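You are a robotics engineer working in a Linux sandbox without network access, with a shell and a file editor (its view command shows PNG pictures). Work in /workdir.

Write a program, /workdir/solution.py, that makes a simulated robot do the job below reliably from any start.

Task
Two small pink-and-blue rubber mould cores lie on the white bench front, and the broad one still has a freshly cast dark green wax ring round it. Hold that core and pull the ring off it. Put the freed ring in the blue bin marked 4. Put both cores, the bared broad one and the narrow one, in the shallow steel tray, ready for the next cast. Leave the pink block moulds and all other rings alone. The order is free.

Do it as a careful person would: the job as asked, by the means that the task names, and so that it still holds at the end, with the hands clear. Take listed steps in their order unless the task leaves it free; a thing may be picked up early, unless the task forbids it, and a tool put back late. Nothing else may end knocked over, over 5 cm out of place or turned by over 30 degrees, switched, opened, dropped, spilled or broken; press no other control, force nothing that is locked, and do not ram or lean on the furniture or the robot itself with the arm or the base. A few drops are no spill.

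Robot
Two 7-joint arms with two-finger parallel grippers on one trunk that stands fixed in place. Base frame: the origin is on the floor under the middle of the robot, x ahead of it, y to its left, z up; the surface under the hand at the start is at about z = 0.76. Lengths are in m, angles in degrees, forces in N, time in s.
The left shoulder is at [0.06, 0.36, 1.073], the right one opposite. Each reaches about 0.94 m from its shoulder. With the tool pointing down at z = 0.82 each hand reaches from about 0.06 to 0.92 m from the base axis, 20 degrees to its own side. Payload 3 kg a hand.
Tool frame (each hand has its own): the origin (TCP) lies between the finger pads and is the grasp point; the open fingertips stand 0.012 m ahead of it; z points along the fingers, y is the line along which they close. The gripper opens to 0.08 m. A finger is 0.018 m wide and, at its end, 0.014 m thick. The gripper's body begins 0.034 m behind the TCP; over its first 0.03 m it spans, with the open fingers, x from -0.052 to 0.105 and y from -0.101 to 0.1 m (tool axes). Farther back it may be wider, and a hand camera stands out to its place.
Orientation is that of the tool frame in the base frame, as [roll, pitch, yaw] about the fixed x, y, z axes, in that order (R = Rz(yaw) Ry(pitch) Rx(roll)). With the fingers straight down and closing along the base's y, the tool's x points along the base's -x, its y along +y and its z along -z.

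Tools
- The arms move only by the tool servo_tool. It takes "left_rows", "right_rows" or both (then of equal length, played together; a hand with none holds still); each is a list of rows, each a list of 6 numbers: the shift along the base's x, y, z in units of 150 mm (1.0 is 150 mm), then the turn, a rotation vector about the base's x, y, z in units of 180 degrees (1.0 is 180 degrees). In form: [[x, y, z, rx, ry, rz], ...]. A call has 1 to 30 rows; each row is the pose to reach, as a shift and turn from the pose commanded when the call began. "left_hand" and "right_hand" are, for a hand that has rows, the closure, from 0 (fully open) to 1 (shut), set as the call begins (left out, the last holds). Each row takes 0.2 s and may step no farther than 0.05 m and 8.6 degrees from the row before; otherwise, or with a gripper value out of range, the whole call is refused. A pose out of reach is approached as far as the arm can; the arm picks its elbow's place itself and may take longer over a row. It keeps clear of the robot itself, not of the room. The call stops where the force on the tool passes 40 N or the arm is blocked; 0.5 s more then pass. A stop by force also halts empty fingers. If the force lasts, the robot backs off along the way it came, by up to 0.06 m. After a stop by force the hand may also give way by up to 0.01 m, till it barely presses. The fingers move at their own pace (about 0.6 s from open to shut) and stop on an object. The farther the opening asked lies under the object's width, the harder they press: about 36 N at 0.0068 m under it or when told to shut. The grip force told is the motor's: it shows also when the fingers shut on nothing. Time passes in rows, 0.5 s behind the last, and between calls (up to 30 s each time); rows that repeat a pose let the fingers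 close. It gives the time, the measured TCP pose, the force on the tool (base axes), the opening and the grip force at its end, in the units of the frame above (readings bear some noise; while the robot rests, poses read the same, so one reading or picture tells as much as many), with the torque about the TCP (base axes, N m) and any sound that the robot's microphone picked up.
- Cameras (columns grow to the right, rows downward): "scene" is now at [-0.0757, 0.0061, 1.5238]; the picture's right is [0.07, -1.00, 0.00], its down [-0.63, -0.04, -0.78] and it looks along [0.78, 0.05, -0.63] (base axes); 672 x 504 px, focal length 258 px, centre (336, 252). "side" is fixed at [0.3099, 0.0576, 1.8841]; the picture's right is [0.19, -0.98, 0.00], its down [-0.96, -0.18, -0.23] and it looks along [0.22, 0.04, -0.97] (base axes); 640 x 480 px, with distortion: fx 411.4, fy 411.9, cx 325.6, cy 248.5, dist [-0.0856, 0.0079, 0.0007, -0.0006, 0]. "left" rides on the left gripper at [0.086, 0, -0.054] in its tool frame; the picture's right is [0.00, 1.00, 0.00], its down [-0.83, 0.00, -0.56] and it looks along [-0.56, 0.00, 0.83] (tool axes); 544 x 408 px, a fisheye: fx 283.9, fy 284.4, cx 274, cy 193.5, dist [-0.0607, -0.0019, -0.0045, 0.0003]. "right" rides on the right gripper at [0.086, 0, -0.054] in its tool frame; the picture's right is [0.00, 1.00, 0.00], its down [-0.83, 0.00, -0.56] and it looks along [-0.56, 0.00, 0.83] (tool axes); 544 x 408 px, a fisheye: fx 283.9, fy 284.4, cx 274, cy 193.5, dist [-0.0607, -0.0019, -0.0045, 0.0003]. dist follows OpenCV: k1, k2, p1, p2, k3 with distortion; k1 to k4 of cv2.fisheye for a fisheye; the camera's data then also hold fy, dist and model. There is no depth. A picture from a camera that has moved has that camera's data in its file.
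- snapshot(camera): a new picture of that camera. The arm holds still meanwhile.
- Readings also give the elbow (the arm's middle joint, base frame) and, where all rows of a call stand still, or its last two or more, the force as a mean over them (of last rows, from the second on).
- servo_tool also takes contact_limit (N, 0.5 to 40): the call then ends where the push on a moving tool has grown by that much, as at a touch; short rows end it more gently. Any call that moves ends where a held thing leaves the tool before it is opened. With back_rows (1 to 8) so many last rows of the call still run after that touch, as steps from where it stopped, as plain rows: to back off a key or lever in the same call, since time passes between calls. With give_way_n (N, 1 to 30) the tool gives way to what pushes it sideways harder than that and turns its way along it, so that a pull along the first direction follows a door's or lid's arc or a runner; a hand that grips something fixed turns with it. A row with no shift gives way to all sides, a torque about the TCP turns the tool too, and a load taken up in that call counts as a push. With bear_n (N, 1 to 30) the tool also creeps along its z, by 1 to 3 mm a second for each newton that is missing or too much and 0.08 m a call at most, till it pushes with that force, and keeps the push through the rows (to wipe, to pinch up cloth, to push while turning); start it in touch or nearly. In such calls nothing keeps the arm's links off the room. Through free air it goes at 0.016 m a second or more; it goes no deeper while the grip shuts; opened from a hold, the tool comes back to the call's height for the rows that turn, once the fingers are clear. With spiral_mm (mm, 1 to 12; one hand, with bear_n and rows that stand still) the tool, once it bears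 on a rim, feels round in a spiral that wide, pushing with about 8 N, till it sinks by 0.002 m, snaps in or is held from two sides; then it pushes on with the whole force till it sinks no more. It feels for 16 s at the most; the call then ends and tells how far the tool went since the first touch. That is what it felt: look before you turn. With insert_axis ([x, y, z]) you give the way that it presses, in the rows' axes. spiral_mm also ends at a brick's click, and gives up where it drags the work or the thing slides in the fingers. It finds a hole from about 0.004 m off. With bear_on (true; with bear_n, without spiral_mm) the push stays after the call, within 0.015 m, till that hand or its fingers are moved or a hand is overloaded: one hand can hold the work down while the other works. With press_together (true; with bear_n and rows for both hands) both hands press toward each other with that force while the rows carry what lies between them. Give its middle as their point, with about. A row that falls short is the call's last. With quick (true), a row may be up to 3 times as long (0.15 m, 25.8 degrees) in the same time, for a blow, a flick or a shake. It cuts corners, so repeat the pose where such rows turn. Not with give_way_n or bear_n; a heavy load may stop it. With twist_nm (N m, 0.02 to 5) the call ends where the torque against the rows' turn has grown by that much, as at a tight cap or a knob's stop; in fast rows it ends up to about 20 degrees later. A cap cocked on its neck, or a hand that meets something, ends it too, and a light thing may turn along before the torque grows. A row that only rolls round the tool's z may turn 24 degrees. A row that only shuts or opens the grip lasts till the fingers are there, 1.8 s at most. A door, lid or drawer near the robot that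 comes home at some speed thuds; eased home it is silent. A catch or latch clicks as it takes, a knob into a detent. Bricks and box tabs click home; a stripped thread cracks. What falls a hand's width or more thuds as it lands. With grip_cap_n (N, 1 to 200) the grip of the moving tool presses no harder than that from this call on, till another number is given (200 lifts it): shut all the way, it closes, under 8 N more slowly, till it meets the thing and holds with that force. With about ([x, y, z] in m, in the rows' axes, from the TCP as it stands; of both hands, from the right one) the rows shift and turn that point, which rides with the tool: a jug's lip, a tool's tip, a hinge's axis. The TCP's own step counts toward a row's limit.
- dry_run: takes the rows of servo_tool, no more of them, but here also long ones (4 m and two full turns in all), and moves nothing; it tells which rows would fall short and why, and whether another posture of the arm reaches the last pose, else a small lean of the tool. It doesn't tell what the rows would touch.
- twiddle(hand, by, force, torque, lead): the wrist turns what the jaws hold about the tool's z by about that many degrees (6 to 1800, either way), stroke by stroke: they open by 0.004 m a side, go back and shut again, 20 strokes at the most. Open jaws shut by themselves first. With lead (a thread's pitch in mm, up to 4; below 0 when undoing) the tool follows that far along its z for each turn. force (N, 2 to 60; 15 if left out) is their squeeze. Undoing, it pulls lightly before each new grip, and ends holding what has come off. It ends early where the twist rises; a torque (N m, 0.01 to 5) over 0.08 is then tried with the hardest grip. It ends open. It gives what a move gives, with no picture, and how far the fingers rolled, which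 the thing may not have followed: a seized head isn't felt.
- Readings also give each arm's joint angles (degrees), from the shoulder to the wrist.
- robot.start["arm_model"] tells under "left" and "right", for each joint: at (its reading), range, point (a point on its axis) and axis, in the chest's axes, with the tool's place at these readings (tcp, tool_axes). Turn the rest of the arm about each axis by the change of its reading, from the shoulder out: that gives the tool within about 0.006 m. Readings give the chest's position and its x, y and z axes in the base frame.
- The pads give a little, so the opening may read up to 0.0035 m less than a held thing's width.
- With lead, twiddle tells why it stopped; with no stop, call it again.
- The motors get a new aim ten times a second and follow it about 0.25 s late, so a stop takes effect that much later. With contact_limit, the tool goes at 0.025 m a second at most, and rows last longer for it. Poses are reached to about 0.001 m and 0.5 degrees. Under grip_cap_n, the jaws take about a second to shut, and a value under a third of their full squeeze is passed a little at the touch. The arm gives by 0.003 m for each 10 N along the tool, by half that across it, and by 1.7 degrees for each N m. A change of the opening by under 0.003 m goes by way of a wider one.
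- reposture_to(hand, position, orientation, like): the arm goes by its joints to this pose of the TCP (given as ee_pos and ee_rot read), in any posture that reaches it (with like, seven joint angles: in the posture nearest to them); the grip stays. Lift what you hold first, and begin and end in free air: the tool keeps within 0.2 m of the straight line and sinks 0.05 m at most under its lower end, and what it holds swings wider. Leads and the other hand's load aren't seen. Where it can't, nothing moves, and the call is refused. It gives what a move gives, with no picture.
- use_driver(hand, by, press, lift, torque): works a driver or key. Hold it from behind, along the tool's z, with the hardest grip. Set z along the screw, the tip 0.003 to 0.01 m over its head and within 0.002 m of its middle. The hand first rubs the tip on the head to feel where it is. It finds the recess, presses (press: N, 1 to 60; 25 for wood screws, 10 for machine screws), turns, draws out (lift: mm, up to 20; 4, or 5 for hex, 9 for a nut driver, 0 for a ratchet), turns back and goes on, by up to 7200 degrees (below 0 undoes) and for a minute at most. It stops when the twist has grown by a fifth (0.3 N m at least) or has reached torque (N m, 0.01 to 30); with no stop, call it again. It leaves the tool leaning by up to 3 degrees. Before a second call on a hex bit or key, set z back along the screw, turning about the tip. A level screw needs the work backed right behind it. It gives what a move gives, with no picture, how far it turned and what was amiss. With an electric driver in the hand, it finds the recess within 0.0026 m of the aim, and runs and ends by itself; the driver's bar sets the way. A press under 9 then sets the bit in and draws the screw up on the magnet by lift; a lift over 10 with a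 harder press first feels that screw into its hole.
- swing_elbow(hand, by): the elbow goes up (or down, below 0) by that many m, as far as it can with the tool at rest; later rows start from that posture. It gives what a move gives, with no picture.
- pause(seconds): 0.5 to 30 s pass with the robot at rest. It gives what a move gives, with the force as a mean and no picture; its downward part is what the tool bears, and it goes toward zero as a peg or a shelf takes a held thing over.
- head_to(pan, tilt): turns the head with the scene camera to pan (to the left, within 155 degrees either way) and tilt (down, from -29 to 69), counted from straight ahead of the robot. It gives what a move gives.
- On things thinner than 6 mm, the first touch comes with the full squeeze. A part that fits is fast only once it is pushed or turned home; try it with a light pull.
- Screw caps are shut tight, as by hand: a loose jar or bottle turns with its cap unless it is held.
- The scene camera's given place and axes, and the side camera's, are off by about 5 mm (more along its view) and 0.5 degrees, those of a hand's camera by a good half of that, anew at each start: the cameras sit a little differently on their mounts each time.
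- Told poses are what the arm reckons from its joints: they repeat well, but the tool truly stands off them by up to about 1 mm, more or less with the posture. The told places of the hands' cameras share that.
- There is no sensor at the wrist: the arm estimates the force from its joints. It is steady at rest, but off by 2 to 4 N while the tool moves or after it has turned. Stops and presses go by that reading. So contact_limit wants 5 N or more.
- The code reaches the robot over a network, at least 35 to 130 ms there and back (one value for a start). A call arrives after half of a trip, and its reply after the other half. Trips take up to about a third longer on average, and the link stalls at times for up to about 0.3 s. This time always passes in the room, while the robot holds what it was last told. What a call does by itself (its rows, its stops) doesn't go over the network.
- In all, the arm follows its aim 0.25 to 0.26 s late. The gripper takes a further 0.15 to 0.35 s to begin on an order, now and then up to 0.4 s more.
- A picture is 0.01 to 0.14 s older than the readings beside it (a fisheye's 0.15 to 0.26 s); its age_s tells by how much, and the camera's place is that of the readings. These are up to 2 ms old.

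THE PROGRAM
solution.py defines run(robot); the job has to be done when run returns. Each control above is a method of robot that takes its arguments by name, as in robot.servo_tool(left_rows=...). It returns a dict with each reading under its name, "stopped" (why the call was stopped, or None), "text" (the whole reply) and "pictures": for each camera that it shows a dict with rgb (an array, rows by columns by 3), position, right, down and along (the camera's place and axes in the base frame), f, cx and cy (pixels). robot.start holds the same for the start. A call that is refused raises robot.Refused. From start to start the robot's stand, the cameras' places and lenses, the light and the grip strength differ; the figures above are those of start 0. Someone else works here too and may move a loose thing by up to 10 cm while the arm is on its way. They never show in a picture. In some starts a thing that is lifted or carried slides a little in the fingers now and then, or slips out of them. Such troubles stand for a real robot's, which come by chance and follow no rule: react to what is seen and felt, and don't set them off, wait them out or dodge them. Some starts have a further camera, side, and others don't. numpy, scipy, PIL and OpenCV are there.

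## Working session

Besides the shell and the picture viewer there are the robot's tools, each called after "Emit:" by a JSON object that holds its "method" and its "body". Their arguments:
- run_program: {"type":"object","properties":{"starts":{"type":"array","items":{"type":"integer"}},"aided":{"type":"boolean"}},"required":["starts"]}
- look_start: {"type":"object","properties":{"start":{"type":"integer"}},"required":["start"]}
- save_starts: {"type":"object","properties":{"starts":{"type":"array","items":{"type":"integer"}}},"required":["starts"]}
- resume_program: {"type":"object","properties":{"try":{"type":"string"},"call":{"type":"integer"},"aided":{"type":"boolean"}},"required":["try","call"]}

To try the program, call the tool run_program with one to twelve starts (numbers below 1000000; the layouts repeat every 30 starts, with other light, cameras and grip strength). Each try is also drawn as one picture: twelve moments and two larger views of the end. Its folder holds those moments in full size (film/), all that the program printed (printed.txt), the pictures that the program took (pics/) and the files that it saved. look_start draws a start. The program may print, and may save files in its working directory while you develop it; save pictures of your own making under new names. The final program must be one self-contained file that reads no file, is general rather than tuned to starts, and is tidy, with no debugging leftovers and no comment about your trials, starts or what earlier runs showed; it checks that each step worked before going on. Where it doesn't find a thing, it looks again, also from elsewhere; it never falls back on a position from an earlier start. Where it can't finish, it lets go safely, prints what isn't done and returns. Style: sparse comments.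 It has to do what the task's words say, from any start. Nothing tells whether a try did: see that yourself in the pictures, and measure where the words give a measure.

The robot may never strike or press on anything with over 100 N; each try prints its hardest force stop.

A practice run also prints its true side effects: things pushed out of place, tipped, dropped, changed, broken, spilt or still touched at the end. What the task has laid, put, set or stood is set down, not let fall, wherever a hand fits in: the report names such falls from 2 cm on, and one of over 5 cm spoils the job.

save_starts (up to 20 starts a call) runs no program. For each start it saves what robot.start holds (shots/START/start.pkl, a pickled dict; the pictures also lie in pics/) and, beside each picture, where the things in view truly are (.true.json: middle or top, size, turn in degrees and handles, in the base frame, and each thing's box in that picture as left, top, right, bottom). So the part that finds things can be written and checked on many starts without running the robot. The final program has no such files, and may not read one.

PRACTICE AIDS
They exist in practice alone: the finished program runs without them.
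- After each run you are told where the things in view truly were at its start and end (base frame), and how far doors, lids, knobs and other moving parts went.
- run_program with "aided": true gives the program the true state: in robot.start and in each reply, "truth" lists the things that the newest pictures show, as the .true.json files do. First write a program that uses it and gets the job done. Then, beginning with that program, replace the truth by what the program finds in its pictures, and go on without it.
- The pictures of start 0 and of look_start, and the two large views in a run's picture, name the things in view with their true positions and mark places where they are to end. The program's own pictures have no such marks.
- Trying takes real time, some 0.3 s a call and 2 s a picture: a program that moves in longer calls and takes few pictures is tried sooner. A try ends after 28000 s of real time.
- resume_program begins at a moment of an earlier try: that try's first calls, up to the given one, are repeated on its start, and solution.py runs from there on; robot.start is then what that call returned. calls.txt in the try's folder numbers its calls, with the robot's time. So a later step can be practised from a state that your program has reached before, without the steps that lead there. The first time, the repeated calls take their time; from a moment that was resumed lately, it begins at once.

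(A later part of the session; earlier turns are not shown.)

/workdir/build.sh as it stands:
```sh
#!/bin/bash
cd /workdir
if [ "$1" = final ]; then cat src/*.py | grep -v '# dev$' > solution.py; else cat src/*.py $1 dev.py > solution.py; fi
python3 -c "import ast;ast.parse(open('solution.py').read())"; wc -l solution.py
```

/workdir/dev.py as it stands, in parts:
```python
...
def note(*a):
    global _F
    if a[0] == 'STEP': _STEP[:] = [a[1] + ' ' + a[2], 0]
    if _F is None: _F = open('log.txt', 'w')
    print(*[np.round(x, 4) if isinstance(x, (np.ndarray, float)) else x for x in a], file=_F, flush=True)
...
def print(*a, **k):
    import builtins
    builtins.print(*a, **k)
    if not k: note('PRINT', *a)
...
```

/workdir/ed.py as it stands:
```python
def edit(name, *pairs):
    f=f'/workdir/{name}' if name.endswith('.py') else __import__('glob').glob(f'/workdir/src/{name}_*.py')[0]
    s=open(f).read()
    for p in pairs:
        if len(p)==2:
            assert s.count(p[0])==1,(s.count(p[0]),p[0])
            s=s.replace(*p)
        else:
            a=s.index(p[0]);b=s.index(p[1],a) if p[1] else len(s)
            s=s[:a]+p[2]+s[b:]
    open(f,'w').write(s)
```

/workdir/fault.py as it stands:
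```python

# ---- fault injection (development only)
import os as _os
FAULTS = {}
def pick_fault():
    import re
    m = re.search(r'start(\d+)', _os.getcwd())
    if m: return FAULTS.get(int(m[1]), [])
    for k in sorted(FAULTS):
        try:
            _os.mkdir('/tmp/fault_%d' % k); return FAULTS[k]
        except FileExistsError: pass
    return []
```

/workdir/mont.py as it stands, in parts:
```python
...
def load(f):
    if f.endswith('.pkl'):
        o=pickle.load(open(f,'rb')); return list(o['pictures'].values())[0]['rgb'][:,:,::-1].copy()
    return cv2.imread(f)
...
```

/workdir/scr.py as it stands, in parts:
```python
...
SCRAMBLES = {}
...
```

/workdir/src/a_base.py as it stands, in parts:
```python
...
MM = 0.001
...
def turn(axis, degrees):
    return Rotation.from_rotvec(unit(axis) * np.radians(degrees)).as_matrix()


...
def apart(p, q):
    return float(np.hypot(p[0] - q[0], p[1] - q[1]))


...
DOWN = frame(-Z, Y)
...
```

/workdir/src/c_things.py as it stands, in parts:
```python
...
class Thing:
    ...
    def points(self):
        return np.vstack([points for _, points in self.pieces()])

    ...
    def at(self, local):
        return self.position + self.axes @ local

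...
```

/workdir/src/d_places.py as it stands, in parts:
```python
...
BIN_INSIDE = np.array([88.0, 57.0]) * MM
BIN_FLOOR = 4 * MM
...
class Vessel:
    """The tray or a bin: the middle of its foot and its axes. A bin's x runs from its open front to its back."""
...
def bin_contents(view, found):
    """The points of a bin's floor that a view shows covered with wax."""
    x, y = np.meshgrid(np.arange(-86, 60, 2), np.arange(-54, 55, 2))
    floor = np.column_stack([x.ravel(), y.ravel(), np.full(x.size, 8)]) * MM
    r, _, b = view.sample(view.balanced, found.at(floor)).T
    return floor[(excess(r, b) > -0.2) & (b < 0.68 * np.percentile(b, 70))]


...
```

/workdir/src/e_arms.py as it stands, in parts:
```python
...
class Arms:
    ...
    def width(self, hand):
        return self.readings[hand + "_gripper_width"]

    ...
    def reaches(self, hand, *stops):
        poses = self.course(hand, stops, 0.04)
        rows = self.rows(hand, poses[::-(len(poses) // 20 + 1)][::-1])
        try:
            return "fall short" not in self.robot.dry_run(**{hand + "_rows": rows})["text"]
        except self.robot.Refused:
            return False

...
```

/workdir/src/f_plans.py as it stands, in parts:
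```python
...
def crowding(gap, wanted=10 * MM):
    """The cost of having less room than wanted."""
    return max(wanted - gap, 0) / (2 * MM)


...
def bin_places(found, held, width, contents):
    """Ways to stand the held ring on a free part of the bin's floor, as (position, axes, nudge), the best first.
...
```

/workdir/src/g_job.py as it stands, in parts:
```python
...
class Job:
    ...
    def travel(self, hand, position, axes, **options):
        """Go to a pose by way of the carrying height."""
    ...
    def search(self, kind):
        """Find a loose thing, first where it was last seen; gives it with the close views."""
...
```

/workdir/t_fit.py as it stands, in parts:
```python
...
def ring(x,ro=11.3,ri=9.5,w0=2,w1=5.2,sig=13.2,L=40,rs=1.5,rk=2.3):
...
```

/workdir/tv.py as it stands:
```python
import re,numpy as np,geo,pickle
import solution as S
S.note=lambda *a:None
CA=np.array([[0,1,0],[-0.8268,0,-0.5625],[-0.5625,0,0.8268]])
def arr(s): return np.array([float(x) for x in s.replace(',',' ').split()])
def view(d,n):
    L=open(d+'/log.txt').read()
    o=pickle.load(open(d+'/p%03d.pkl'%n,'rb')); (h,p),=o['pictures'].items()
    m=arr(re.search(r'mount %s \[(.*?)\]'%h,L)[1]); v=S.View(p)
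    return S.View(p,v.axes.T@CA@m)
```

```bash
cd /workdir; for d in 013_start90210 016_start201 009_start14; do echo == $d; awk '/STEP ring bin_ring/{exit} {a[NR]=$0} END{for(i=NR-9;i<NR;i++)print a[i]}' runs/$d/log.txt | grep -E 'servo|repos|T fresh' | sed -E 's/ q \[.*//' | cut -c1-130; sed -n '/STEP ring bin_ring/,/new wax/p' runs/$d/log.txt | grep -E 'servo|T fresh' | sed -E 's/ q \[.*//' | head -12| cut -c1-130; done 2>&1 | head -36; cat > sl3.py <<'E'
import re,glob
W=[]
for d in sorted(glob.glob('runs/01[1-9]_start*')):
    t=open(d+'/log.txt').read()
    m=re.search(r'STEP ring bin_ring (\w)',t)
    if not m or 'FAULT ' in t: continue
    ws=[float(x[0] if m[1]=='l' else x[1]) for x in re.findall(r' w (\S+) (\S+) q',t[m.end():])[:5]]
    W.append((min(ws),d[5:]))
print(sorted(W)[:6],len(W))
E
python3 sl3.py
```

```text
== 013_start90210
      T freshly cast wax ring [0.45, -0.02, 0.919] 85.0 87 [0.891, 0.948]
  #104 servo l 4 t 126.7 [0.4507, 0.031, 0.9609] [174, 66, 82] F [-0.2, -2.4, 0.6] w 0.0042 0.017
      T freshly cast wax ring [0.451, 0.016, 0.936] 85.0 87 [0.907, 0.965]
  #107 servo r 3 t 129.1 [0.408, -0.0913, 0.9105] [123, -7, -170] F [-0.3, 3.3, -0.7] w 0.0042 0.017
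  #108 repos l 0 t 133.9 [0.4511, 0.061, 0.9598] [-180, 0, 180] F [0.5, -0.9, 0.4] w 0.0042 0.017
      T freshly cast wax ring [0.443, 0.062, 0.938] -179.0 89 [0.911, 0.966]
  #109 servo l 6 t 135.6 [0.6106, 0.0218, 0.9761] [-180, 30, 170] F [-0.4, -2.4, -0.2] w 0.0042 0.017
      T freshly cast wax ring [0.614, 0.022, 0.953] 170.0 90 [0.924, 0.982]
  #113 servo l 3 t 140.2 [0.6275, -0.0062, 0.969] [-169, 34, -176] F [-0.2, -2.0, -0.4] w 0.004 0.017
      T freshly cast wax ring [0.634, -0.008, 0.95] 177.0 99 [0.922, 0.979]
  #114 servo l 16 t 144.0 [0.6955, -0.0174, 0.959] [-169, 34, -176] F [0.8, 0.6, 0.0] w 0.004 0.017
      T freshly cast wax ring [0.702, -0.02, 0.941] 177.0 99 [0.912, 0.969]
  #115 servo l 10 t 146.6 [0.6958, -0.0181, 0.9253] [-169, 34, -176] F [1.0, -1.4, -0.2] w 0.004 0.017
      T freshly cast wax ring [0.702, -0.02, 0.907] 177.0 99 [0.878, 0.935]
  #116 servo l 10 t 149.1 [0.6958, -0.0179, 0.9172] [-169, 34, -176] F [0.1, 0.6, 0.8] w 0.004 0.017
      T freshly cast wax ring [0.702, -0.02, 0.899] 177.0 99 [0.87, 0.927]
  #117 servo l 1 t 150.7 [0.6958, -0.0178, 0.9173] [-169, 34, -176] F [0.0, 0.6, 0.8] w 0.0128 0.017
      T freshly cast wax ring [0.697, -0.022, 0.891] 177.0 94 [0.864, 0.918]
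== 016_start201
  #227 servo r 3 t 317.4 [0.358, -0.0198, 0.9545] [178, 69, -94] F [1.1, -1.2, 2.1] w 0.0173 0.004
      T freshly cast wax ring [0.359, -0.003, 0.935] -90.0 90 [0.906, 0.964]
  #230 servo l 3 t 320.0 [0.3999, 0.1064, 0.9105] [-123, 7, -170] F [0.0, -2.4, 1.8] w 0.0173 0.004
  #232 servo r 15 t 323.6 [0.3581, -0.0505, 0.9594] [180, 0, -180] F [-1.9, 1.1, -2.8] w 0.0173 0.004
      T freshly cast wax ring [0.346, -0.05, 0.937] -177.0 88 [0.909, 0.965]
  #233 servo r 9 t 325.9 [0.6601, 0.0205, 0.9767] [-180, 30, 170] F [-0.1, 2.2, -1.1] w 0.0173 0.004
      T freshly cast wax ring [0.663, 0.02, 0.954] 171.0 90 [0.925, 0.982]
  #237 servo r 5 t 329.9 [0.6817, -0.0013, 0.9659] [-152, 38, -154] F [-0.7, 2.3, -0.1] w 0.0173 0.004
      T freshly cast wax ring [0.69, -0.007, 0.949] -170.0 111 [0.922, 0.976]
  #238 servo r 25 t 335.4 [0.7498, -0.0138, 0.956] [-153, 38, -154] F [1.0, -0.5, 0.9] w 0.0173 0.004
      T freshly cast wax ring [0.758, -0.019, 0.939] -170.0 111 [0.912, 0.966]
  #239 servo r 13 t 338.6 [0.7503, -0.0151, 0.9219] [-153, 38, -154] F [-1.9, -0.9, -1.3] w 0.0173 0.004
      T freshly cast wax ring [0.759, -0.02, 0.905] -170.0 111 [0.878, 0.932]
  #240 servo r 10 t 341.1 [0.7502, -0.0141, 0.9148] [-153, 38, -154] F [1.0, 0.2, 1.4] w 0.0173 0.004
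      T freshly cast wax ring [0.759, -0.019, 0.898] -170.0 111 [0.87, 0.925]
  #241 servo r 1 t 342.5 [0.7502, -0.0141, 0.9148] [-153, 38, -154] F [0.4, 0.2, 1.3] w 0.0173 0.013
[(0.004, '013_start90210'), (0.004, '015_start201'), (0.004, '016_start201'), (0.004, '019_start1031'), (0.004, '019_start1037'), (0.0041, '013_start29')] 33
```

```bash
cd /workdir; cat > sl4.py <<'E'
import re,glob,sys,numpy as np,pickle
from scipy.spatial.transform import Rotation as R
out=[]
for d in sorted(sum((glob.glob(f'runs/{a}_start*') for a in sys.argv[1:]),[])):
    try: L=open(d+'/log.txt').read().split('\n')
    except Exception: continue
    if any('FAULT ' in l for l in L): continue
    cur=None;Q=[];F=None
    for l in L:
        m=re.match(r'  #(\d+) (?:servo|repos) (\w) \d+ t \S+ (\[.*?\]) (\[.*?\]) F \[.*?\] w (\S+) (\S+)',l)
        if m:
            w=float(m[5] if m[2]=='l' else m[6])
            cur=(m[1],m[2],np.array(eval(m[3])),R.from_euler('xyz',eval(m[4]),degrees=True).as_matrix(),w)
        m=re.match(r'  #(\d+) snap (\w+)',l)
        if m and cur and 0.003<cur[4]<0.006:
            try: F=pickle.load(open(d+'/p%03d.pkl'%int(m[1]),'rb'))['readings'][m[2]+'_finger_force']
            except Exception: pass
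        m=re.match(r'      T freshly.*? (\[.*?\])',l)
        if m and cur and 0.003<cur[4]<0.006:
            p=np.array(eval(m[1])); q=(p-cur[2])@cur[3]
            if p[2]>0.9 and np.linalg.norm(q)<0.04: Q.append((q,cur[4]))
    if Q: out.append((F or 0,Q[0][1],Q[-1][1],round(float(np.linalg.norm(Q[-1][0]-Q[0][0]))*1000,1),d[5:]))
for o in sorted(out): print(*o,end=' | ')
E
python3 sl4.py 008 009 01[0-6]
```

```text
22.2 0.0046 0.0046 5.3 013_start27 | 22.3 0.0046 0.0046 2.2 013_start24 | 22.4 0.0044 0.0044 0.9 013_start23 | 23.0 0.0046 0.0047 3.5 009_start9 | 23.7 0.0046 0.0046 2.2 009_start5 | 23.8 0.0043 0.0043 4.3 016_start207 | 24.5 0.0046 0.0046 5.9 008_start1 | 25.9 0.0045 0.0044 3.0 009_start12 | 28.0 0.0046 0.0046 0.4 015_start205 | 28.1 0.0046 0.0043 1.4 013_start734201 | 28.1 0.0046 0.0046 1.1 009_start7 | 28.3 0.0045 0.0046 7.3 009_start11 | 28.8 0.0044 0.0044 2.2 013_start25 | 29.8 0.0045 0.0042 4.7 009_start6 | 30.1 0.0043 0.0043 4.1 016_start202 | 30.2 0.0043 0.0043 4.7 015_start202 | 30.3 0.0045 0.0043 8.9 009_start14 | 30.9 0.0045 0.0045 1.6 009_start10 | 31.9 0.0042 0.004 12.8 013_start90210 | 31.9 0.0045 0.0043 7.2 013_start26 | 33.0 0.0044 0.0044 1.8 015_start203 | 34.2 0.0045 0.0042 3.4 013_start481516 | 34.8 0.0043 0.0043 0.7 015_start204 | 35.8 0.0043 0.0043 1.8 016_start200 | 36.0 0.0043 0.0043 2.2 015_start200 | 37.8 0.0044 0.0044 1.1 008_start4 | 40.5 0.0042 0.0042 1.0 009_start8 | 41.2 0.0042 0.0042 1.7 013_start28 | 41.5 0.0041 0.0041 3.3 013_start29 | 42.4 0.0043 0.0043 1.0 008_start2 | 42.5 0.004 0.004 0.4 015_start201 | 42.9 0.004 0.004 10.9 016_start201 | 44.0 0.0042 0.0042 0.4 009_start13 | 45.3 0.0043 0.0043 1.3 008_start3 | 
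```

```bash
cd /workdir; cat scr.py s1.py | cut -c1-260; cat > /tmp/e.py <<'E'
from ed import edit
edit('f',("        for x, y, fall in itertools","        best = (np.inf",'''        for x, y in itertools.product(range(-80, -29, 5), range(-30, 31, 6)):
            position = np.array([x * MM, y * MM, BIN_FLOOR - points[:, 2].min()])
            cost = 5 * abs(ring.axes[2, 1]) + 30 * max(0.3 - abs(ring.axes[2, 0]), 0)
            cost += 3 * crowding((BIN_INSIDE - np.abs(position + points)[:, :2]).min(), 9 * MM)
            cost += 0.4 * crowding((BIN_INSIDE - np.abs(position + lying)[:, :2]).min(), 10 * MM)
            if len(contents):
                gaps = np.linalg.norm((position + lying[:, None] - contents)[..., :2], axis=2).min(1)
                cost += crowding(gaps[0], 17 * MM) + 0.3 * crowding(gaps[1], 14 * MM)
            options += [(cost + fall / 2, position + fall * MM * Z) for fall in range(0, 31, 3)]
'''))
edit('g',("""                if apart(found.foot, place) < 0.04 and found.score > 0.74:
""","""                unmoved = any(apart(found.foot, foot) < 8 * MM for foot in known)
                if apart(found.foot, place) < 0.04 and found.score > (0.64 if unmoved else 0.74):
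"""))
E
PYTHONPATH=. python3 /tmp/e.py; grep -h '^tray' runs/020_start220/log.txt | awk '{print $NF, $2,$3,$4}' | sort -r | awk 'NR%3==1' | head -20
```

```text
# ---- scrambling before the job (development only)
import os as _os, re as _re
SCRAMBLES = {}
_plain_run = run
def run(robot):
    job = Job(robot); A = job.arms
    todo = SCRAMBLES.get(int(_re.search(r'start(\d+)', _os.getcwd())[1]), [])
    if todo: job.survey()
    for kind, dx, dy, dyaw, *more in todo:
        try:
            if kind == 'tray':
                job.find_tray('left'); p = job.tray.at([0, 0.077, 0.018]); ax = job.tray.axes @ DOWN
                job.travel('left', p, ax, opening=0.025); A.grip('left', 0)
                R = turn(Z, dyaw); q = job.tray.foot + R @ (p - job.tray.foot) + (dx, dy, 0)
                A.move('left', (p + 0.002 * Z, ax), (q + 0.002 * Z, R @ ax), (q, R @ ax), step=0.01); A.grip('left', 0.02); A.shift('left', 0.06 * Z)
                continue
            if kind == 'push':
                t, _ = job.search(dx); ax = turn(Z, 90) @ DOWN; p = at_height(t.position, 0.774) - 0.03 * Y
                job.travel('right', p, ax, opening=0.004); A.shift('right', (dy + 0.012) * Y, step=0.006); A.shift('right', -0.01 * Y); A.shift('right', 0.08 * Z)
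                continue
            job.fetch(kind); hand = job.active; p, ax = A.pose(hand)
            job.set_down(hand, p + (dx, dy, 0), turn(Z, dyaw) @ (turn(ax[:, 1], more[0]) if more else np.eye(3)) @ ax, BENCH_Z)
        except Trouble as t:
            note('scramble trouble', t)
            for h in SIDE:
                if job.held[h]: job.let_go(h); A.shift(h, 0.05 * Z)
    for h in SIDE: job.park(h)
    note('==== SCRAMBLED', robot.n)
    robot.start = A.readings
    _plain_run(robot)
SCRAMBLES.update({200: [('cast', 0, 0.075, 0), ('narrow', 0.075, 0, 80)],
 201: [('cast', -0.075, 0, 90), ('push', 'narrow', 0.07, 0)],
 202: [('cast', -0.02, -0.03, -70), ('cast', 0.0, -0.04, -40), ('tray', 0, 0.1, 0)],
 206: [('narrow', -0.09, -0.02, -60), ('cast', 0.06, -0.08, -10), ('push', 'cast', 0.065, 0)],
 207: [('cast', -0.01, -0.06, 125)]})
0.8369 [ 0.3895 0.2224
0.8184 [0.3897 0.2238 0.1897]
0.7259 [0.3898 0.2201 0.0276]
0.724 [ 0.3904 0.2196
0.7223 [ 0.3877 0.2227
0.7212 [0.3896 0.2227 0.1686]
0.7203 [ 0.3873 0.2178
0.7131 [0.3894 0.2206 0.3363]
0.7107 [ 0.3877 0.2203
0.7069 [ 0.3898 0.2223
0.7045 [ 0.3896 0.2226
0.7032 [ 0.3877 0.2224
0.6571 [ 0.3879 0.2206
0.6373 [ 0.5855 0.0294
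0.6268 [ 0.6002 -0.1095
0.5524 [ 0.6103 -0.1315
0.5255 [ 0.6007 -0.0707
0.5148 [ 0.6052 0.4304
0.5021 [ 0.5998 -0.0665
0.4816 [ 0.4662 -0.1277
```

```bash
cd /workdir; cat > s1.py <<'E'
SCRAMBLES.update({226: [('cast', -0.055, 0, 0), ('narrow', -0.055, 0, 0)], 227: [('narrow', 0.05, -0.03, 0), ('cast', 0.04, -0.04, 0)]})
E
cat > f1.py <<'E'
FAULTS.update({220: [(('cast pull_ring', 9), 'right', 0, -0.012)], 221: [(('cast pull_ring', 9), 'left', 0, -0.008)]})
if '227' in _os.getcwd():
    _bin_ring = Job.bin_ring
    def bin_ring(self, hand):
        self.travel(hand, self.bin.at([-0.17, 0, 0.115]), self.bin.axes @ turn(Y, -30) @ DOWN)
        plans = bin_places(self.bin, self.held[hand], self.arms.width(hand), self.contents)
        for d in ((0, -0.05), (0, -0.1), (0.05, 0), (0.05, -0.05), (0.05, -0.1)):
            d = np.array([*d, 0])
            note('REACH', d, [self.arms.reaches(hand, (p + d + 0.04 * Z, a), (p + d, a)) for p, a, _ in plans[:5]])
        _bin_ring(self, hand)
    Job.bin_ring = bin_ring
E
./build.sh "scr.py s1.py fault.py f1.py"
```

```text
1503 solution.py
```

Emit:
{"method": "run_program", "body": {"starts": [220,221,226,227], "aided": true}}

```text
start 220: the program ran to its end; ended at 293 s after 207 calls; force stops 0; side effects: none; picture: runs/021_start220/film.png
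truly, at the start (base frame, m): broad mould core middle [0.398, 0.008, 0.769], turned 22.0 degrees; freshly cast wax ring middle [0.402, 0.024, 0.772], turned 22.0 degrees; parts bin marked four top [0.78, -0.008, 0.864], turned -100.0 degrees; steel ring tray top [0.39, 0.22, 0.763], turned -90.0 degrees; narrow mould core middle [0.462, -0.074, 0.766], turned -79.0 degrees; emergency stop middle [0.605, -0.437, 1.057], slid to 0.0 (shut 0.0, open 0.007); stop key middle [0.706, -0.325, 0.989], slid to -0.0 (shut 0.0, open 0.002); back key middle [0.686, -0.347, 0.989], slid to -0.0 (shut 0.0, open 0.002); start key middle [0.726, -0.303, 0.989], slid to -0.0 (shut 0.0, open 0.002); fan key middle [0.667, -0.368, 0.989], slid to -0.0 (shut 0.0, open 0.002); heat key middle [0.647, -0.39, 0.989], slid to -0.0 (shut 0.0, open 0.002); temp minus key middle [0.702, -0.321, 0.963], slid to -0.0 (shut 0.0, open 0.002); time plus key middle [0.682, -0.343, 0.963], slid to -0.0 (shut 0.0, open 0.002); wax ring middle [0.773, 0.278, 0.896], turned -16.0 degrees; temp plus key middle [0.721, -0.299, 0.963], slid to -0.0 (shut 0.0, open 0.002); time minus key middle [0.662, -0.365, 0.963], slid to -0.0 (shut 0.0, open 0.002)
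truly, at the end (base frame, m): broad mould core middle [0.399, 0.247, 0.769], turned 2.0 degrees; freshly cast wax ring middle [0.709, -0.009, 0.868], turned 6.0 degrees; parts bin marked four top [0.78, -0.008, 0.864], turned -100.0 degrees; steel ring tray top [0.39, 0.22, 0.763], turned -90.0 degrees; narrow mould core middle [0.393, 0.193, 0.769], turned -90.0 degrees; emergency stop middle [0.605, -0.437, 1.057], slid to 0.0 (shut 0.0, open 0.007); power switch middle [0.595, -0.428, 0.964], turned to 90.0 degrees (shut 0.0, open 90.0); heat key middle [0.647, -0.39, 0.989], slid to -0.0 (shut 0.0, open 0.002); zero key middle [0.643, -0.387, 0.963], slid to -0.0 (shut 0.0, open 0.002); work card middle [0.445, 0.486, 0.76], its own corners [[0.434, 0.576, 0.76], [0.364, 0.445, 0.761], [0.457, 0.396, 0.76], [0.526, 0.527, 0.76]], 100% lying open; sample case lid middle [0.374, 0.655, 0.789], turned to -0.0 degrees (shut 0.0, open 105.0); fan key middle [0.667, -0.368, 0.989], slid to -0.0 (shut 0.0, open 0.002); time minus key middle [0.662, -0.365, 0.963], slid to -0.0 (shut 0.0, open 0.002); sample case middle [0.375, 0.655, 0.773], turned -90.0 degrees; wax ring middle [0.519, 0.576, 0.776], turned -87.0 degrees; ring mould middle [0.507, 0.575, 0.77], turned -87.0 degrees
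truly, parts that move: emergency stop slides from 0 (shut) to 7 (open) mm: 0 at the start, 0 to 0 on the way, 0 at the end; stop key slides from 0 (shut) to 2 (open) mm: -0 at the start, -0 to -0 on the way, -0 at the end; back key slides from 0 (shut) to 2 (open) mm: -0 at the start, -0 to -0 on the way, -0 at the end; start key slides from 0 (shut) to 2 (open) mm: -0 at the start, -0 to -0 on the way, -0 at the end; fan key slides from 0 (shut) to 2 (open) mm: -0 at the start, -0 to -0 on the way, -0 at the end; heat key slides from 0 (shut) to 2 (open) mm: -0 at the start, -0 to -0 on the way, -0 at the end; temp minus key slides from 0 (shut) to 2 (open) mm: -0 at the start, -0 to -0 on the way, -0 at the end; time plus key slides from 0 (shut) to 2 (open) mm: -0 at the start, -0 to -0 on the way, -0 at the end
Setback: the ring is not off yet; the core needs a new grip.
Done.

start 221: the program ran to its end; ended at 290 s after 208 calls; force stops 0; side effects: none; picture: runs/021_start221/film.png
truly, at the start (base frame, m): broad mould core middle [0.448, -0.092, 0.769], turned 22.0 degrees; freshly cast wax ring middle [0.452, -0.076, 0.772], turned 22.0 degrees; parts bin marked four top [0.83, -0.108, 0.864], turned -100.0 degrees; steel ring tray top [0.44, 0.12, 0.763], turned -90.0 degrees; narrow mould core middle [0.512, -0.174, 0.766], turned -79.0 degrees; emergency stop middle [0.655, -0.537, 1.057], slid to 0.0 (shut 0.0, open 0.007); back key middle [0.736, -0.447, 0.989], slid to -0.0 (shut 0.0, open 0.002); stop key middle [0.756, -0.425, 0.989], slid to -0.0 (shut 0.0, open 0.002); fan key middle [0.717, -0.468, 0.989], slid to -0.0 (shut 0.0, open 0.002); start key middle [0.776, -0.403, 0.989], slid to -0.0 (shut 0.0,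 open 0.002); heat key middle [0.697, -0.49, 0.989], slid to -0.0 (shut 0.0, open 0.002); time plus key middle [0.732, -0.443, 0.963], slid to -0.0 (shut 0.0, open 0.002); temp minus key middle [0.752, -0.421, 0.963], slid to -0.0 (shut 0.0, open 0.002); time minus key middle [0.712, -0.465, 0.963], slid to -0.0 (shut 0.0, open 0.002); temp plus key middle [0.771, -0.399, 0.963], slid to -0.0 (shut 0.0, open 0.002); zero key middle [0.693, -0.487, 0.963], slid to -0.0 (shut 0.0, open 0.002)
truly, at the end (base frame, m): broad mould core middle [0.429, 0.143, 0.769], turned 175.0 degrees; freshly cast wax ring middle [0.771, -0.099, 0.877], turned 94.0 degrees; parts bin marked four top [0.83, -0.108, 0.864], turned -100.0 degrees; steel ring tray top [0.44, 0.12, 0.763], turned -90.0 degrees; narrow mould core middle [0.444, 0.098, 0.769], turned -91.0 degrees; emergency stop middle [0.655, -0.537, 1.057], slid to 0.0 (shut 0.0, open 0.007); sample case lid middle [0.424, 0.555, 0.789], turned to -0.0 degrees (shut 0.0, open 105.0); power switch middle [0.645, -0.528, 0.964], turned to 90.0 degrees (shut 0.0, open 90.0); sample case middle [0.425, 0.555, 0.773], turned -90.0 degrees; heat key middle [0.697, -0.49, 0.989], slid to -0.0 (shut 0.0, open 0.002); zero key middle [0.693, -0.487, 0.963], slid to -0.0 (shut 0.0, open 0.002); work card middle [0.495, 0.386, 0.76], its own corners [[0.484, 0.476, 0.76], [0.414, 0.345, 0.761], [0.507, 0.296, 0.76], [0.576, 0.427, 0.76]], 100% lying open; wax ring middle [0.569, 0.476, 0.776], turned -87.0 degrees; talc pouch middle [0.474, -0.296, 0.778]; ring mould middle [0.557, 0.475, 0.77], turned -87.0 degrees; mould top middle [0.545, 0.533, 0.769], turned -79.0 degrees
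truly, parts that move: emergency stop slides from 0 (shut) to 7 (open) mm: 0 at the start, 0 to 0 on the way, 0 at the end; back key slides from 0 (shut) to 2 (open) mm: -0 at the start, -0 to -0 on the way, -0 at the end; stop key slides from 0 (shut) to 2 (open) mm: -0 at the start, -0 to -0 on the way, -0 at the end; fan key slides from 0 (shut) to 2 (open) mm: -0 at the start, -0 to -0 on the way, -0 at the end; start key slides from 0 (shut) to 2 (open) mm: -0 at the start, -0 to -0 on the way, -0 at the end; heat key slides from 0 (shut) to 2 (open) mm: -0 at the start, -0 to -0 on the way, -0 at the end; time plus key slides from 0 (shut) to 2 (open) mm: -0 at the start, -0 to -0 on the way, -0 at the end; temp minus key slides from 0 (shut) to 2 (open) mm: -0 at the start, -0 to -0 on the way, -0 at the end
Setback: the ring does not show in the bin.
Setback: the wax ring was not found.
solution.py:1114: UserWarning: Gimbal lock detected. Setting third angle to zero since it is not possible to uniquely determine all angles.
  thing, views = self.search(kind)
Setback: the wax ring was not found.
Not done: the ring is not in bin 4.

start 226: the program ran to its end; ended at 342 s after 225 calls; force stops 0; side effects: none; picture: runs/021_start226/film.png
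truly, at the start (base frame, m): broad mould core middle [0.448, -0.092, 0.769], turned 22.0 degrees; freshly cast wax ring middle [0.452, -0.076, 0.772], turned 22.0 degrees; parts bin marked four top [0.83, -0.108, 0.864], turned -100.0 degrees; steel ring tray top [0.44, 0.12, 0.763], turned -90.0 degrees; narrow mould core middle [0.512, -0.174, 0.766], turned -79.0 degrees; emergency stop middle [0.655, -0.537, 1.057], slid to 0.0 (shut 0.0, open 0.007); heat key middle [0.697, -0.49, 0.989], slid to -0.0 (shut 0.0, open 0.002); fan key middle [0.717, -0.468, 0.989], slid to -0.0 (shut 0.0, open 0.002); back key middle [0.736, -0.447, 0.989], slid to -0.0 (shut 0.0, open 0.002); power switch middle [0.645, -0.528, 0.964], turned to 90.0 degrees (shut 0.0, open 90.0); zero key middle [0.693, -0.487, 0.963], slid to -0.0 (shut 0.0, open 0.002); time minus key middle [0.712, -0.465, 0.963], slid to -0.0 (shut 0.0, open 0.002); stop key middle [0.756, -0.425, 0.989], slid to -0.0 (shut 0.0, open 0.002); time plus key middle [0.732, -0.443, 0.963], slid to -0.0 (shut 0.0, open 0.002); start key middle [0.776, -0.403, 0.989], slid to -0.0 (shut 0.0, open 0.002); temp minus key middle [0.752, -0.421, 0.963], slid to -0.0 (shut 0.0, open 0.002)
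truly, at the end (base frame, m): broad mould core middle [0.45, 0.146, 0.769], turned 178.0 degrees; freshly cast wax ring middle [0.759, -0.106, 0.868], turned -174.0 degrees; parts bin marked four top [0.83, -0.108, 0.864], turned -100.0 degrees; steel ring tray top [0.44, 0.12, 0.763], turned -90.0 degrees; narrow mould core middle [0.443, 0.096, 0.769], turned -90.0 degrees; emergency stop middle [0.655, -0.537, 1.057], slid to 0.0 (shut 0.0, open 0.007); sample case lid middle [0.424, 0.555, 0.789], turned to -0.0 degrees (shut 0.0, open 105.0); power switch middle [0.645, -0.528, 0.964], turned to 90.0 degrees (shut 0.0, open 90.0); sample case middle [0.425, 0.555, 0.773], turned -90.0 degrees; heat key middle [0.697, -0.49, 0.989], slid to -0.0 (shut 0.0, open 0.002); zero key middle [0.693, -0.487, 0.963], slid to -0.0 (shut 0.0, open 0.002); work card middle [0.495, 0.386, 0.76], its own corners [[0.484, 0.476, 0.76], [0.414, 0.345, 0.761], [0.507, 0.296, 0.76], [0.576, 0.427, 0.76]], 100% lying open; wax ring middle [0.569, 0.476, 0.776], turned -87.0 degrees; talc pouch middle [0.474, -0.296, 0.778]; ring mould middle [0.557, 0.475, 0.77], turned -87.0 degrees; mould top middle [0.545, 0.533, 0.769], turned -79.0 degrees
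truly, parts that move: emergency stop slides from 0 (shut) to 7 (open) mm: 0 at the start, 0 to 0 on the way, 0 at the end; heat key slides from 0 (shut) to 2 (open) mm: -0 at the start, -0 to -0 on the way, -0 at the end; fan key slides from 0 (shut) to 2 (open) mm: -0 at the start, -0 to -0 on the way, -0 at the end; back key slides from 0 (shut) to 2 (open) mm: -0 at the start, -0 to -0 on the way, -0 at the end; power switch turns from 0 (shut) to 90 (open) degrees: 90 at the start, 90 to 90 on the way, 90 at the end; zero key slides from 0 (shut) to 2 (open) mm: -0 at the start, -0 to -0 on the way, -0 at the end; time minus key slides from 0 (shut) to 2 (open) mm: -0 at the start, -0 to -0 on the way, -0 at the end; stop key slides from 0 (shut) to 2 (open) mm: -0 at the start, -0 to -0 on the way, -0 at the end
Done.

start 227: the program ran to its end; ended at 359 s after 257 calls; force stops 0; side effects: none; picture: runs/021_start227/film.png
truly, at the start (base frame, m): broad mould core middle [0.498, -0.042, 0.769], turned 22.0 degrees; freshly cast wax ring middle [0.502, -0.026, 0.772], turned 22.0 degrees; parts bin marked four top [0.88, -0.058, 0.864], turned -100.0 degrees; steel ring tray top [0.49, 0.17, 0.763], turned -90.0 degrees; narrow mould core middle [0.562, -0.124, 0.766], turned -79.0 degrees; emergency stop middle [0.705, -0.487, 1.057], slid to 0.0 (shut 0.0, open 0.007); heat key middle [0.747, -0.44, 0.989], slid to -0.0 (shut 0.0, open 0.002); fan key middle [0.767, -0.418, 0.989], slid to -0.0 (shut 0.0, open 0.002)
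truly, at the end (base frame, m): broad mould core middle [0.49, 0.191, 0.769], turned 178.0 degrees; freshly cast wax ring middle [0.81, -0.056, 0.868], turned -177.0 degrees; parts bin marked four top [0.881, -0.059, 0.864], turned -100.0 degrees; steel ring tray top [0.49, 0.17, 0.763], turned -90.0 degrees; narrow mould core middle [0.494, 0.146, 0.769], turned -90.0 degrees; sample case lid middle [0.474, 0.605, 0.789], turned to -0.0 degrees (shut 0.0, open 105.0); emergency stop middle [0.705, -0.487, 1.057], slid to 0.0 (shut 0.0, open 0.007); sample case middle [0.475, 0.605, 0.773], turned -90.0 degrees; power switch middle [0.695, -0.478, 0.964], turned to 90.0 degrees (shut 0.0, open 90.0); work card middle [0.545, 0.436, 0.76], its own corners [[0.534, 0.526, 0.76], [0.464, 0.395, 0.761], [0.557, 0.346, 0.76], [0.626, 0.477, 0.76]], 100% lying open; wax ring middle [0.619, 0.526, 0.776], turned -87.0 degrees; ring mould middle [0.607, 0.525, 0.77], turned -87.0 degrees; heat key middle [0.747, -0.44, 0.989], slid to -0.0 (shut 0.0, open 0.002); zero key middle [0.743, -0.437, 0.963], slid to -0.0 (shut 0.0, open 0.002); mould top middle [0.595, 0.583, 0.769], turned -79.0 degrees; talc pouch middle [0.524, -0.246, 0.778]
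truly, parts that move: emergency stop slides from 0 (shut) to 7 (open) mm: 0 at the start, 0 to 0 on the way, 0 at the end; heat key slides from 0 (shut) to 2 (open) mm: -0 at the start, -0 to -0 on the way, -0 at the end; fan key slides from 0 (shut) to 2 (open) mm: -0 at the start, -0 to -0 on the way, -0 at the end; power switch turns from 0 (shut) to 90 (open) degrees: 90 at the start, 90 to 90 on the way, 90 at the end; zero key slides from 0 (shut) to 2 (open) mm: -0 at the start, -0 to -0 on the way, -0 at the end; shallow bench drawer slides from 0 (shut) to 155 (open) mm: 0 at the start, 0 to 0 on the way, 0 at the end; sample case lid turns from 0 (shut) to 105 (open) degrees: -0 at the start, -0 to -0 on the way, -0 at the end; third program key slides from 0 (shut) to 2 (open) mm: -0 at the start, -0 to -0 on the way, -0 at the end
Done.
```

```bash
cd /workdir; grep -E 'REACH|dry' runs/021_start227/log.txt | cut -c1-200 | awk '!/dry/ || n++<2'; awk '/FAULT /{p=1} p' runs/021_start221/log.txt | grep -E 'FAULT|held|STEP|T fresh|new wax|PRINT' | cut -c1-150 | head -34; grep -B2 'new wax' runs/021_start221/log.txt | grep snap
```

```text
REACH [ 0.   -0.05  0.  ] [True, True, True, True, True]
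REACH [ 0.  -0.1  0. ] [True, True, True, True, True]
REACH [0.05 0.   0.  ] [True, True, True, True, True]
  dry left hand would fall short: row 6, 7, 8 (row 6: the arm is stretched; short by 0.02 m and 0.0 degrees; no clear posture reaches the last pose from here)
  dry left hand would fall short: row 5, 6, 7, 8 (row 5: the arm is stretched; short by 0.017 m and 3.0 degrees; no clear posture reaches the last pose from here)
REACH [ 0.05 -0.05  0.  ] [False, True, False, True, False]
REACH [ 0.05 -0.1   0.  ] [False, False, False, False, False]
  FAULT left [0.5032, -0.1105, 0.9412] 0.0 None
      T freshly cast wax ring [0.548, -0.13, 0.764] 97.0 3 [0.757, 0.771]
held right broad m=0.98 [ 0.468  -0.1332  0.9064] ypr=[-1.  1. 56.] bot=0.8970 | in hand broad m=0.98 [-0.0097 -0.0012  0.003 ] ypr=[-179.   12.  179.
STEP broad tray_core right
held right broad m=0.97 [0.4265 0.1427 0.8198] ypr=[ -1. -12.  -1.] bot=0.8112 | in hand broad m=0.97 [-0.0097 -0.0012  0.0033] ypr=[-179.   12.  180.
STEP ring fetch ring
      T freshly cast wax ring [0.548, -0.131, 0.795] 96.0 5 [0.787, 0.803]
held right ring m=0.95 [ 0.5599 -0.1292  0.7961] ypr=[ -21.   84. -119.] bot=0.7905 | in hand ring m=0.95 [-0.0006 -0.0005  0.0073] ypr=[-175.  -84.  
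STEP ring bin_ring right
      T freshly cast wax ring [0.655, -0.083, 0.962] 93.0 34 [0.941, 0.983]
held right ring m=0.80 [ 0.6652 -0.0807  0.9688] ypr=[  -9.   53. -110.] bot=0.9445 | in hand ring m=0.80 [-0.0008 -0.0003  0.0076] ypr=[178. -83.  72
      T freshly cast wax ring [0.698, -0.091, 0.935] 91.0 49 [0.91, 0.961]
      T freshly cast wax ring [0.768, -0.103, 0.926] 90.0 49 [0.9, 0.951]
      T freshly cast wax ring [0.768, -0.102, 0.892] 90.0 49 [0.866, 0.917]
      T freshly cast wax ring [0.767, -0.103, 0.885] 91.0 48 [0.86, 0.91]
      T freshly cast wax ring [0.771, -0.099, 0.877] 94.0 3 [0.87, 0.884]
new wax 9 862 799 [-0.0738 -0.0042  0.008 ]
PRINT Setback: the ring does not show in the bin.
STEP ring fetch ring
new wax 8 860 799 [-0.0743 -0.0038  0.008 ]
PRINT Setback: the wax ring was not found.
STEP ring fetch ring
new wax 8 862 799 [-0.0743 -0.0038  0.008 ]
PRINT Setback: the wax ring was not found.
PRINT Not done: the ring is not in bin 4.
  #165 snap right
  #169 snap right
  #188 snap right
```

```bash
cd /workdir; cat > t_nb.py <<'E'
from tv import *
import glob
for d in sorted(glob.glob('runs/01[78]_start21*')+glob.glob('runs/02*_start2*')+glob.glob('runs/019_start103[0-3]')):
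    L=open(d+'/log.txt').read().split('\n');n=None;res=[]
    for l in L:
        m=re.match(r'  #(\d+) snap',l)
        if m: n=int(m[1])
        m=re.match(r'bin \[(.*?)\] (\S+) (\S+) (\S+)$',l)
        if m:
            B=S.Vessel(arr(m[1]),S.turn(S.Z,float(m[2])),1); c0=S.bin_contents(view(d,n),B)
        if l.startswith('new wax') and len(res)<2:
            c=S.bin_contents(view(d,n),B)
            g=np.linalg.norm(c[:,None]-c0,axis=2).min(1)
            res.append([int((g>t*0.001).sum()) for t in (2.5,3.5,4.2,5)])
    if res: print(d[5:],res)
E
python3 t_nb.py
```

```text
017_start210 [[771, 728, 683, 643]]
017_start211 [[25, 5, 0, 0], [4, 3, 2, 0]]
017_start212 [[73, 36, 8, 0], [0, 0, 0, 0]]
017_start213 [[178, 134, 102, 96]]
017_start214 [[187, 148, 128, 119]]
018_start210 [[0, 0, 0, 0], [0, 0, 0, 0]]
018_start211 [[4, 2, 1, 0], [66, 62, 62, 59]]
018_start213 [[157, 114, 84, 77]]
018_start214 [[1, 0, 0, 0], [0, 0, 0, 0]]
018_start215 [[0, 0, 0, 0], [1, 0, 0, 0]]
019_start1030 [[151, 112, 98, 81]]
019_start1031 [[157, 121, 109, 107]]
019_start1032 [[116, 93, 83, 80]]
019_start1033 [[129, 109, 96, 93]]
020_start212 [[75, 72, 69, 67]]
020_start221 [[70, 61, 56, 54]]
020_start222 [[75, 62, 58, 49]]
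020_start223 [[58, 52, 51, 49]]
020_start224 [[198, 154, 129, 119]]
021_start220 [[112, 111, 109, 109]]
021_start221 [[23, 13, 10, 8], [22, 13, 10, 8]]
021_start226 [[141, 113, 102, 99]]
021_start227 [[22, 16, 14, 14]]
```

```bash
cd /workdir && ls && cat build.sh && grep -n "ring_in_bin" -A28 src/g_job.py | head -120
```

```text
aug.py
build.sh
dev.py
e1.py
e2.py
e3.py
e4.py
e5.py
e6.py
e7.py
ed.py
f1.py
fault.py
geo.py
lib0.py
mg.py
mont.py
pics
pm.py
runs
s1.py
scr.py
shots
sl.py
sl2.py
sl3.py
sl4.py
sm.py
sol_old.py
solution.py
src
start0
t1.py
t2.py
t3.py
t_bc.py
t_bin.py
t_cal.py
t_col.py
t_fit.py
t_lab.py
t_nb.py
t_pl.py
t_th.py
t_w2.py
t_w3.py
t_w4.py
t_w5.py
t_wax.py
tl.py
tv.py
v
#!/bin/bash
cd /workdir
if [ "$1" = final ]; then cat src/*.py | grep -v '# dev$' > solution.py; else cat src/*.py $1 dev.py > solution.py; fi
python3 -c "import ast;ast.parse(open('solution.py').read())"; wc -l solution.py
243:        if kind == "ring" and apart(self.last_seen[kind], self.bin.foot) < 0.16 and self.ring_in_bin(self.active):
244-            return
245-        thing, views = self.search(kind)
246-        floor, obstacles = self.floor_under(thing), self.obstacles(views, thing.position)
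247-        thing = fit(replace(thing, position=thing.position + (floor - thing.bottom()) * Z),
248-                    [Patch(view, thing.position) for view in views], LYING)
249-        if toppled(thing):
250-            self.tip_over(self.active, thing, obstacles)
251-            raise Trouble(f"the {NAMES[kind]} stood upright and was laid flat")
252-        for hand, position, axes, opening in grasps(thing, floor, obstacles, self.active, self.blocked)[:16]:
253-            self.make_way_for(hand)
254-            if self.arms.reaches(hand, (position - APPROACH * axes[:, 2], axes), (position, axes)):
255-                return self.pick_up(hand, thing, position, axes, opening, floor)
256-        raise OutOfReach(f"no hand can get at the {NAMES[kind]}")
257-
258-    def pick_up(self, hand, thing, position, axes, opening, floor):
259-        kind = thing.kind
260-        self.blocked.append((position, axes))
261-        self.travel(hand, position - APPROACH * axes[:, 2], axes, opening=opening)
262-        self.blocked.pop()
263-        for back in (0.022, 0.002):
264-            again = fit(thing, [Patch(self.arms.look(hand), thing.position, among=self.arms.fingers(hand))], LYING)
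265-            note('again', tell(again))  # dev
266-            if again.match < 0.7 or apart(again.position, thing.position) > 5 * MM or (again.axes * thing.axes).sum() < 2.95:
267-                raise Trouble(f"the {NAMES[kind]} is no longer where it was")
268-            position, thing = position + at_height(again.position - thing.position, 0), again
269-            if self.arms.feel(hand, position - back * axes[:, 2]) and self.arms.pose(hand)[0][2] > position[2] + 5 * MM:
270-                self.blocked.append((position, axes))
271-                raise Trouble(f"the hand met something beside the {NAMES[kind]}")
--
420:        if not self.ring_in_bin(hand):
421-            raise Trouble("the ring does not show in the bin")
422-
423:    def ring_in_bin(self, hand):
424-        view = self.look_into(hand, self.bin)
425-        now = bin_contents(view, self.bin) if self.bin_in_place(view) else self.find_bin(hand)
426-        new = [p for p in now if not len(self.contents) or np.linalg.norm(self.contents - p, axis=1).min() > 5 * MM]
427-        note('new wax', len(new), len(now), len(self.contents), np.mean(new, 0) if new else '')  # dev
428-        self.arms.move(hand, (self.bin.at([-0.22, 0, 0.17]), DOWN))
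429-        if 12 <= len(new) <= 300:
430-            self.todo.remove("ring")
431-        return "ring" not in self.todo
432-
433-    def lay_in_tray(self, hand):
434-        view = self.find_tray(hand)
435-        taken = [p for p in sightings(view, "broad") if self.tray.margin(p, TRAY_HALF) > 0]
436-        width, obstacles = self.arms.width(hand), self.obstacles([view], self.tray.foot)
437-        for position, axes in tray_places(self.tray, hand, self.held[hand], width, taken, obstacles)[:12]:
438-            if self.arms.reaches(hand, (position, axes)):
439-                return self.set_down(hand, position, axes, BENCH_Z + TRAY_FLOOR)
440-        raise Trouble("the tray is out of reach")
441-
442-    def tray_core(self, hand):
443-        kind = self.held[hand].kind
444-        self.lay_in_tray(hand)
445-        self.todo.remove(kind)
446-        self.check_tray(hand)
447-
448-    def check_tray(self, hand):
449-        view = self.find_tray(hand)
450-        cores = [identify([view], p, CORES[1:], LYING) for p in sightings(view, "broad", BENCH_Z + TRAY_FLOOR)
451-                 if self.tray.margin(p, TRAY_HALF) > 0]
```

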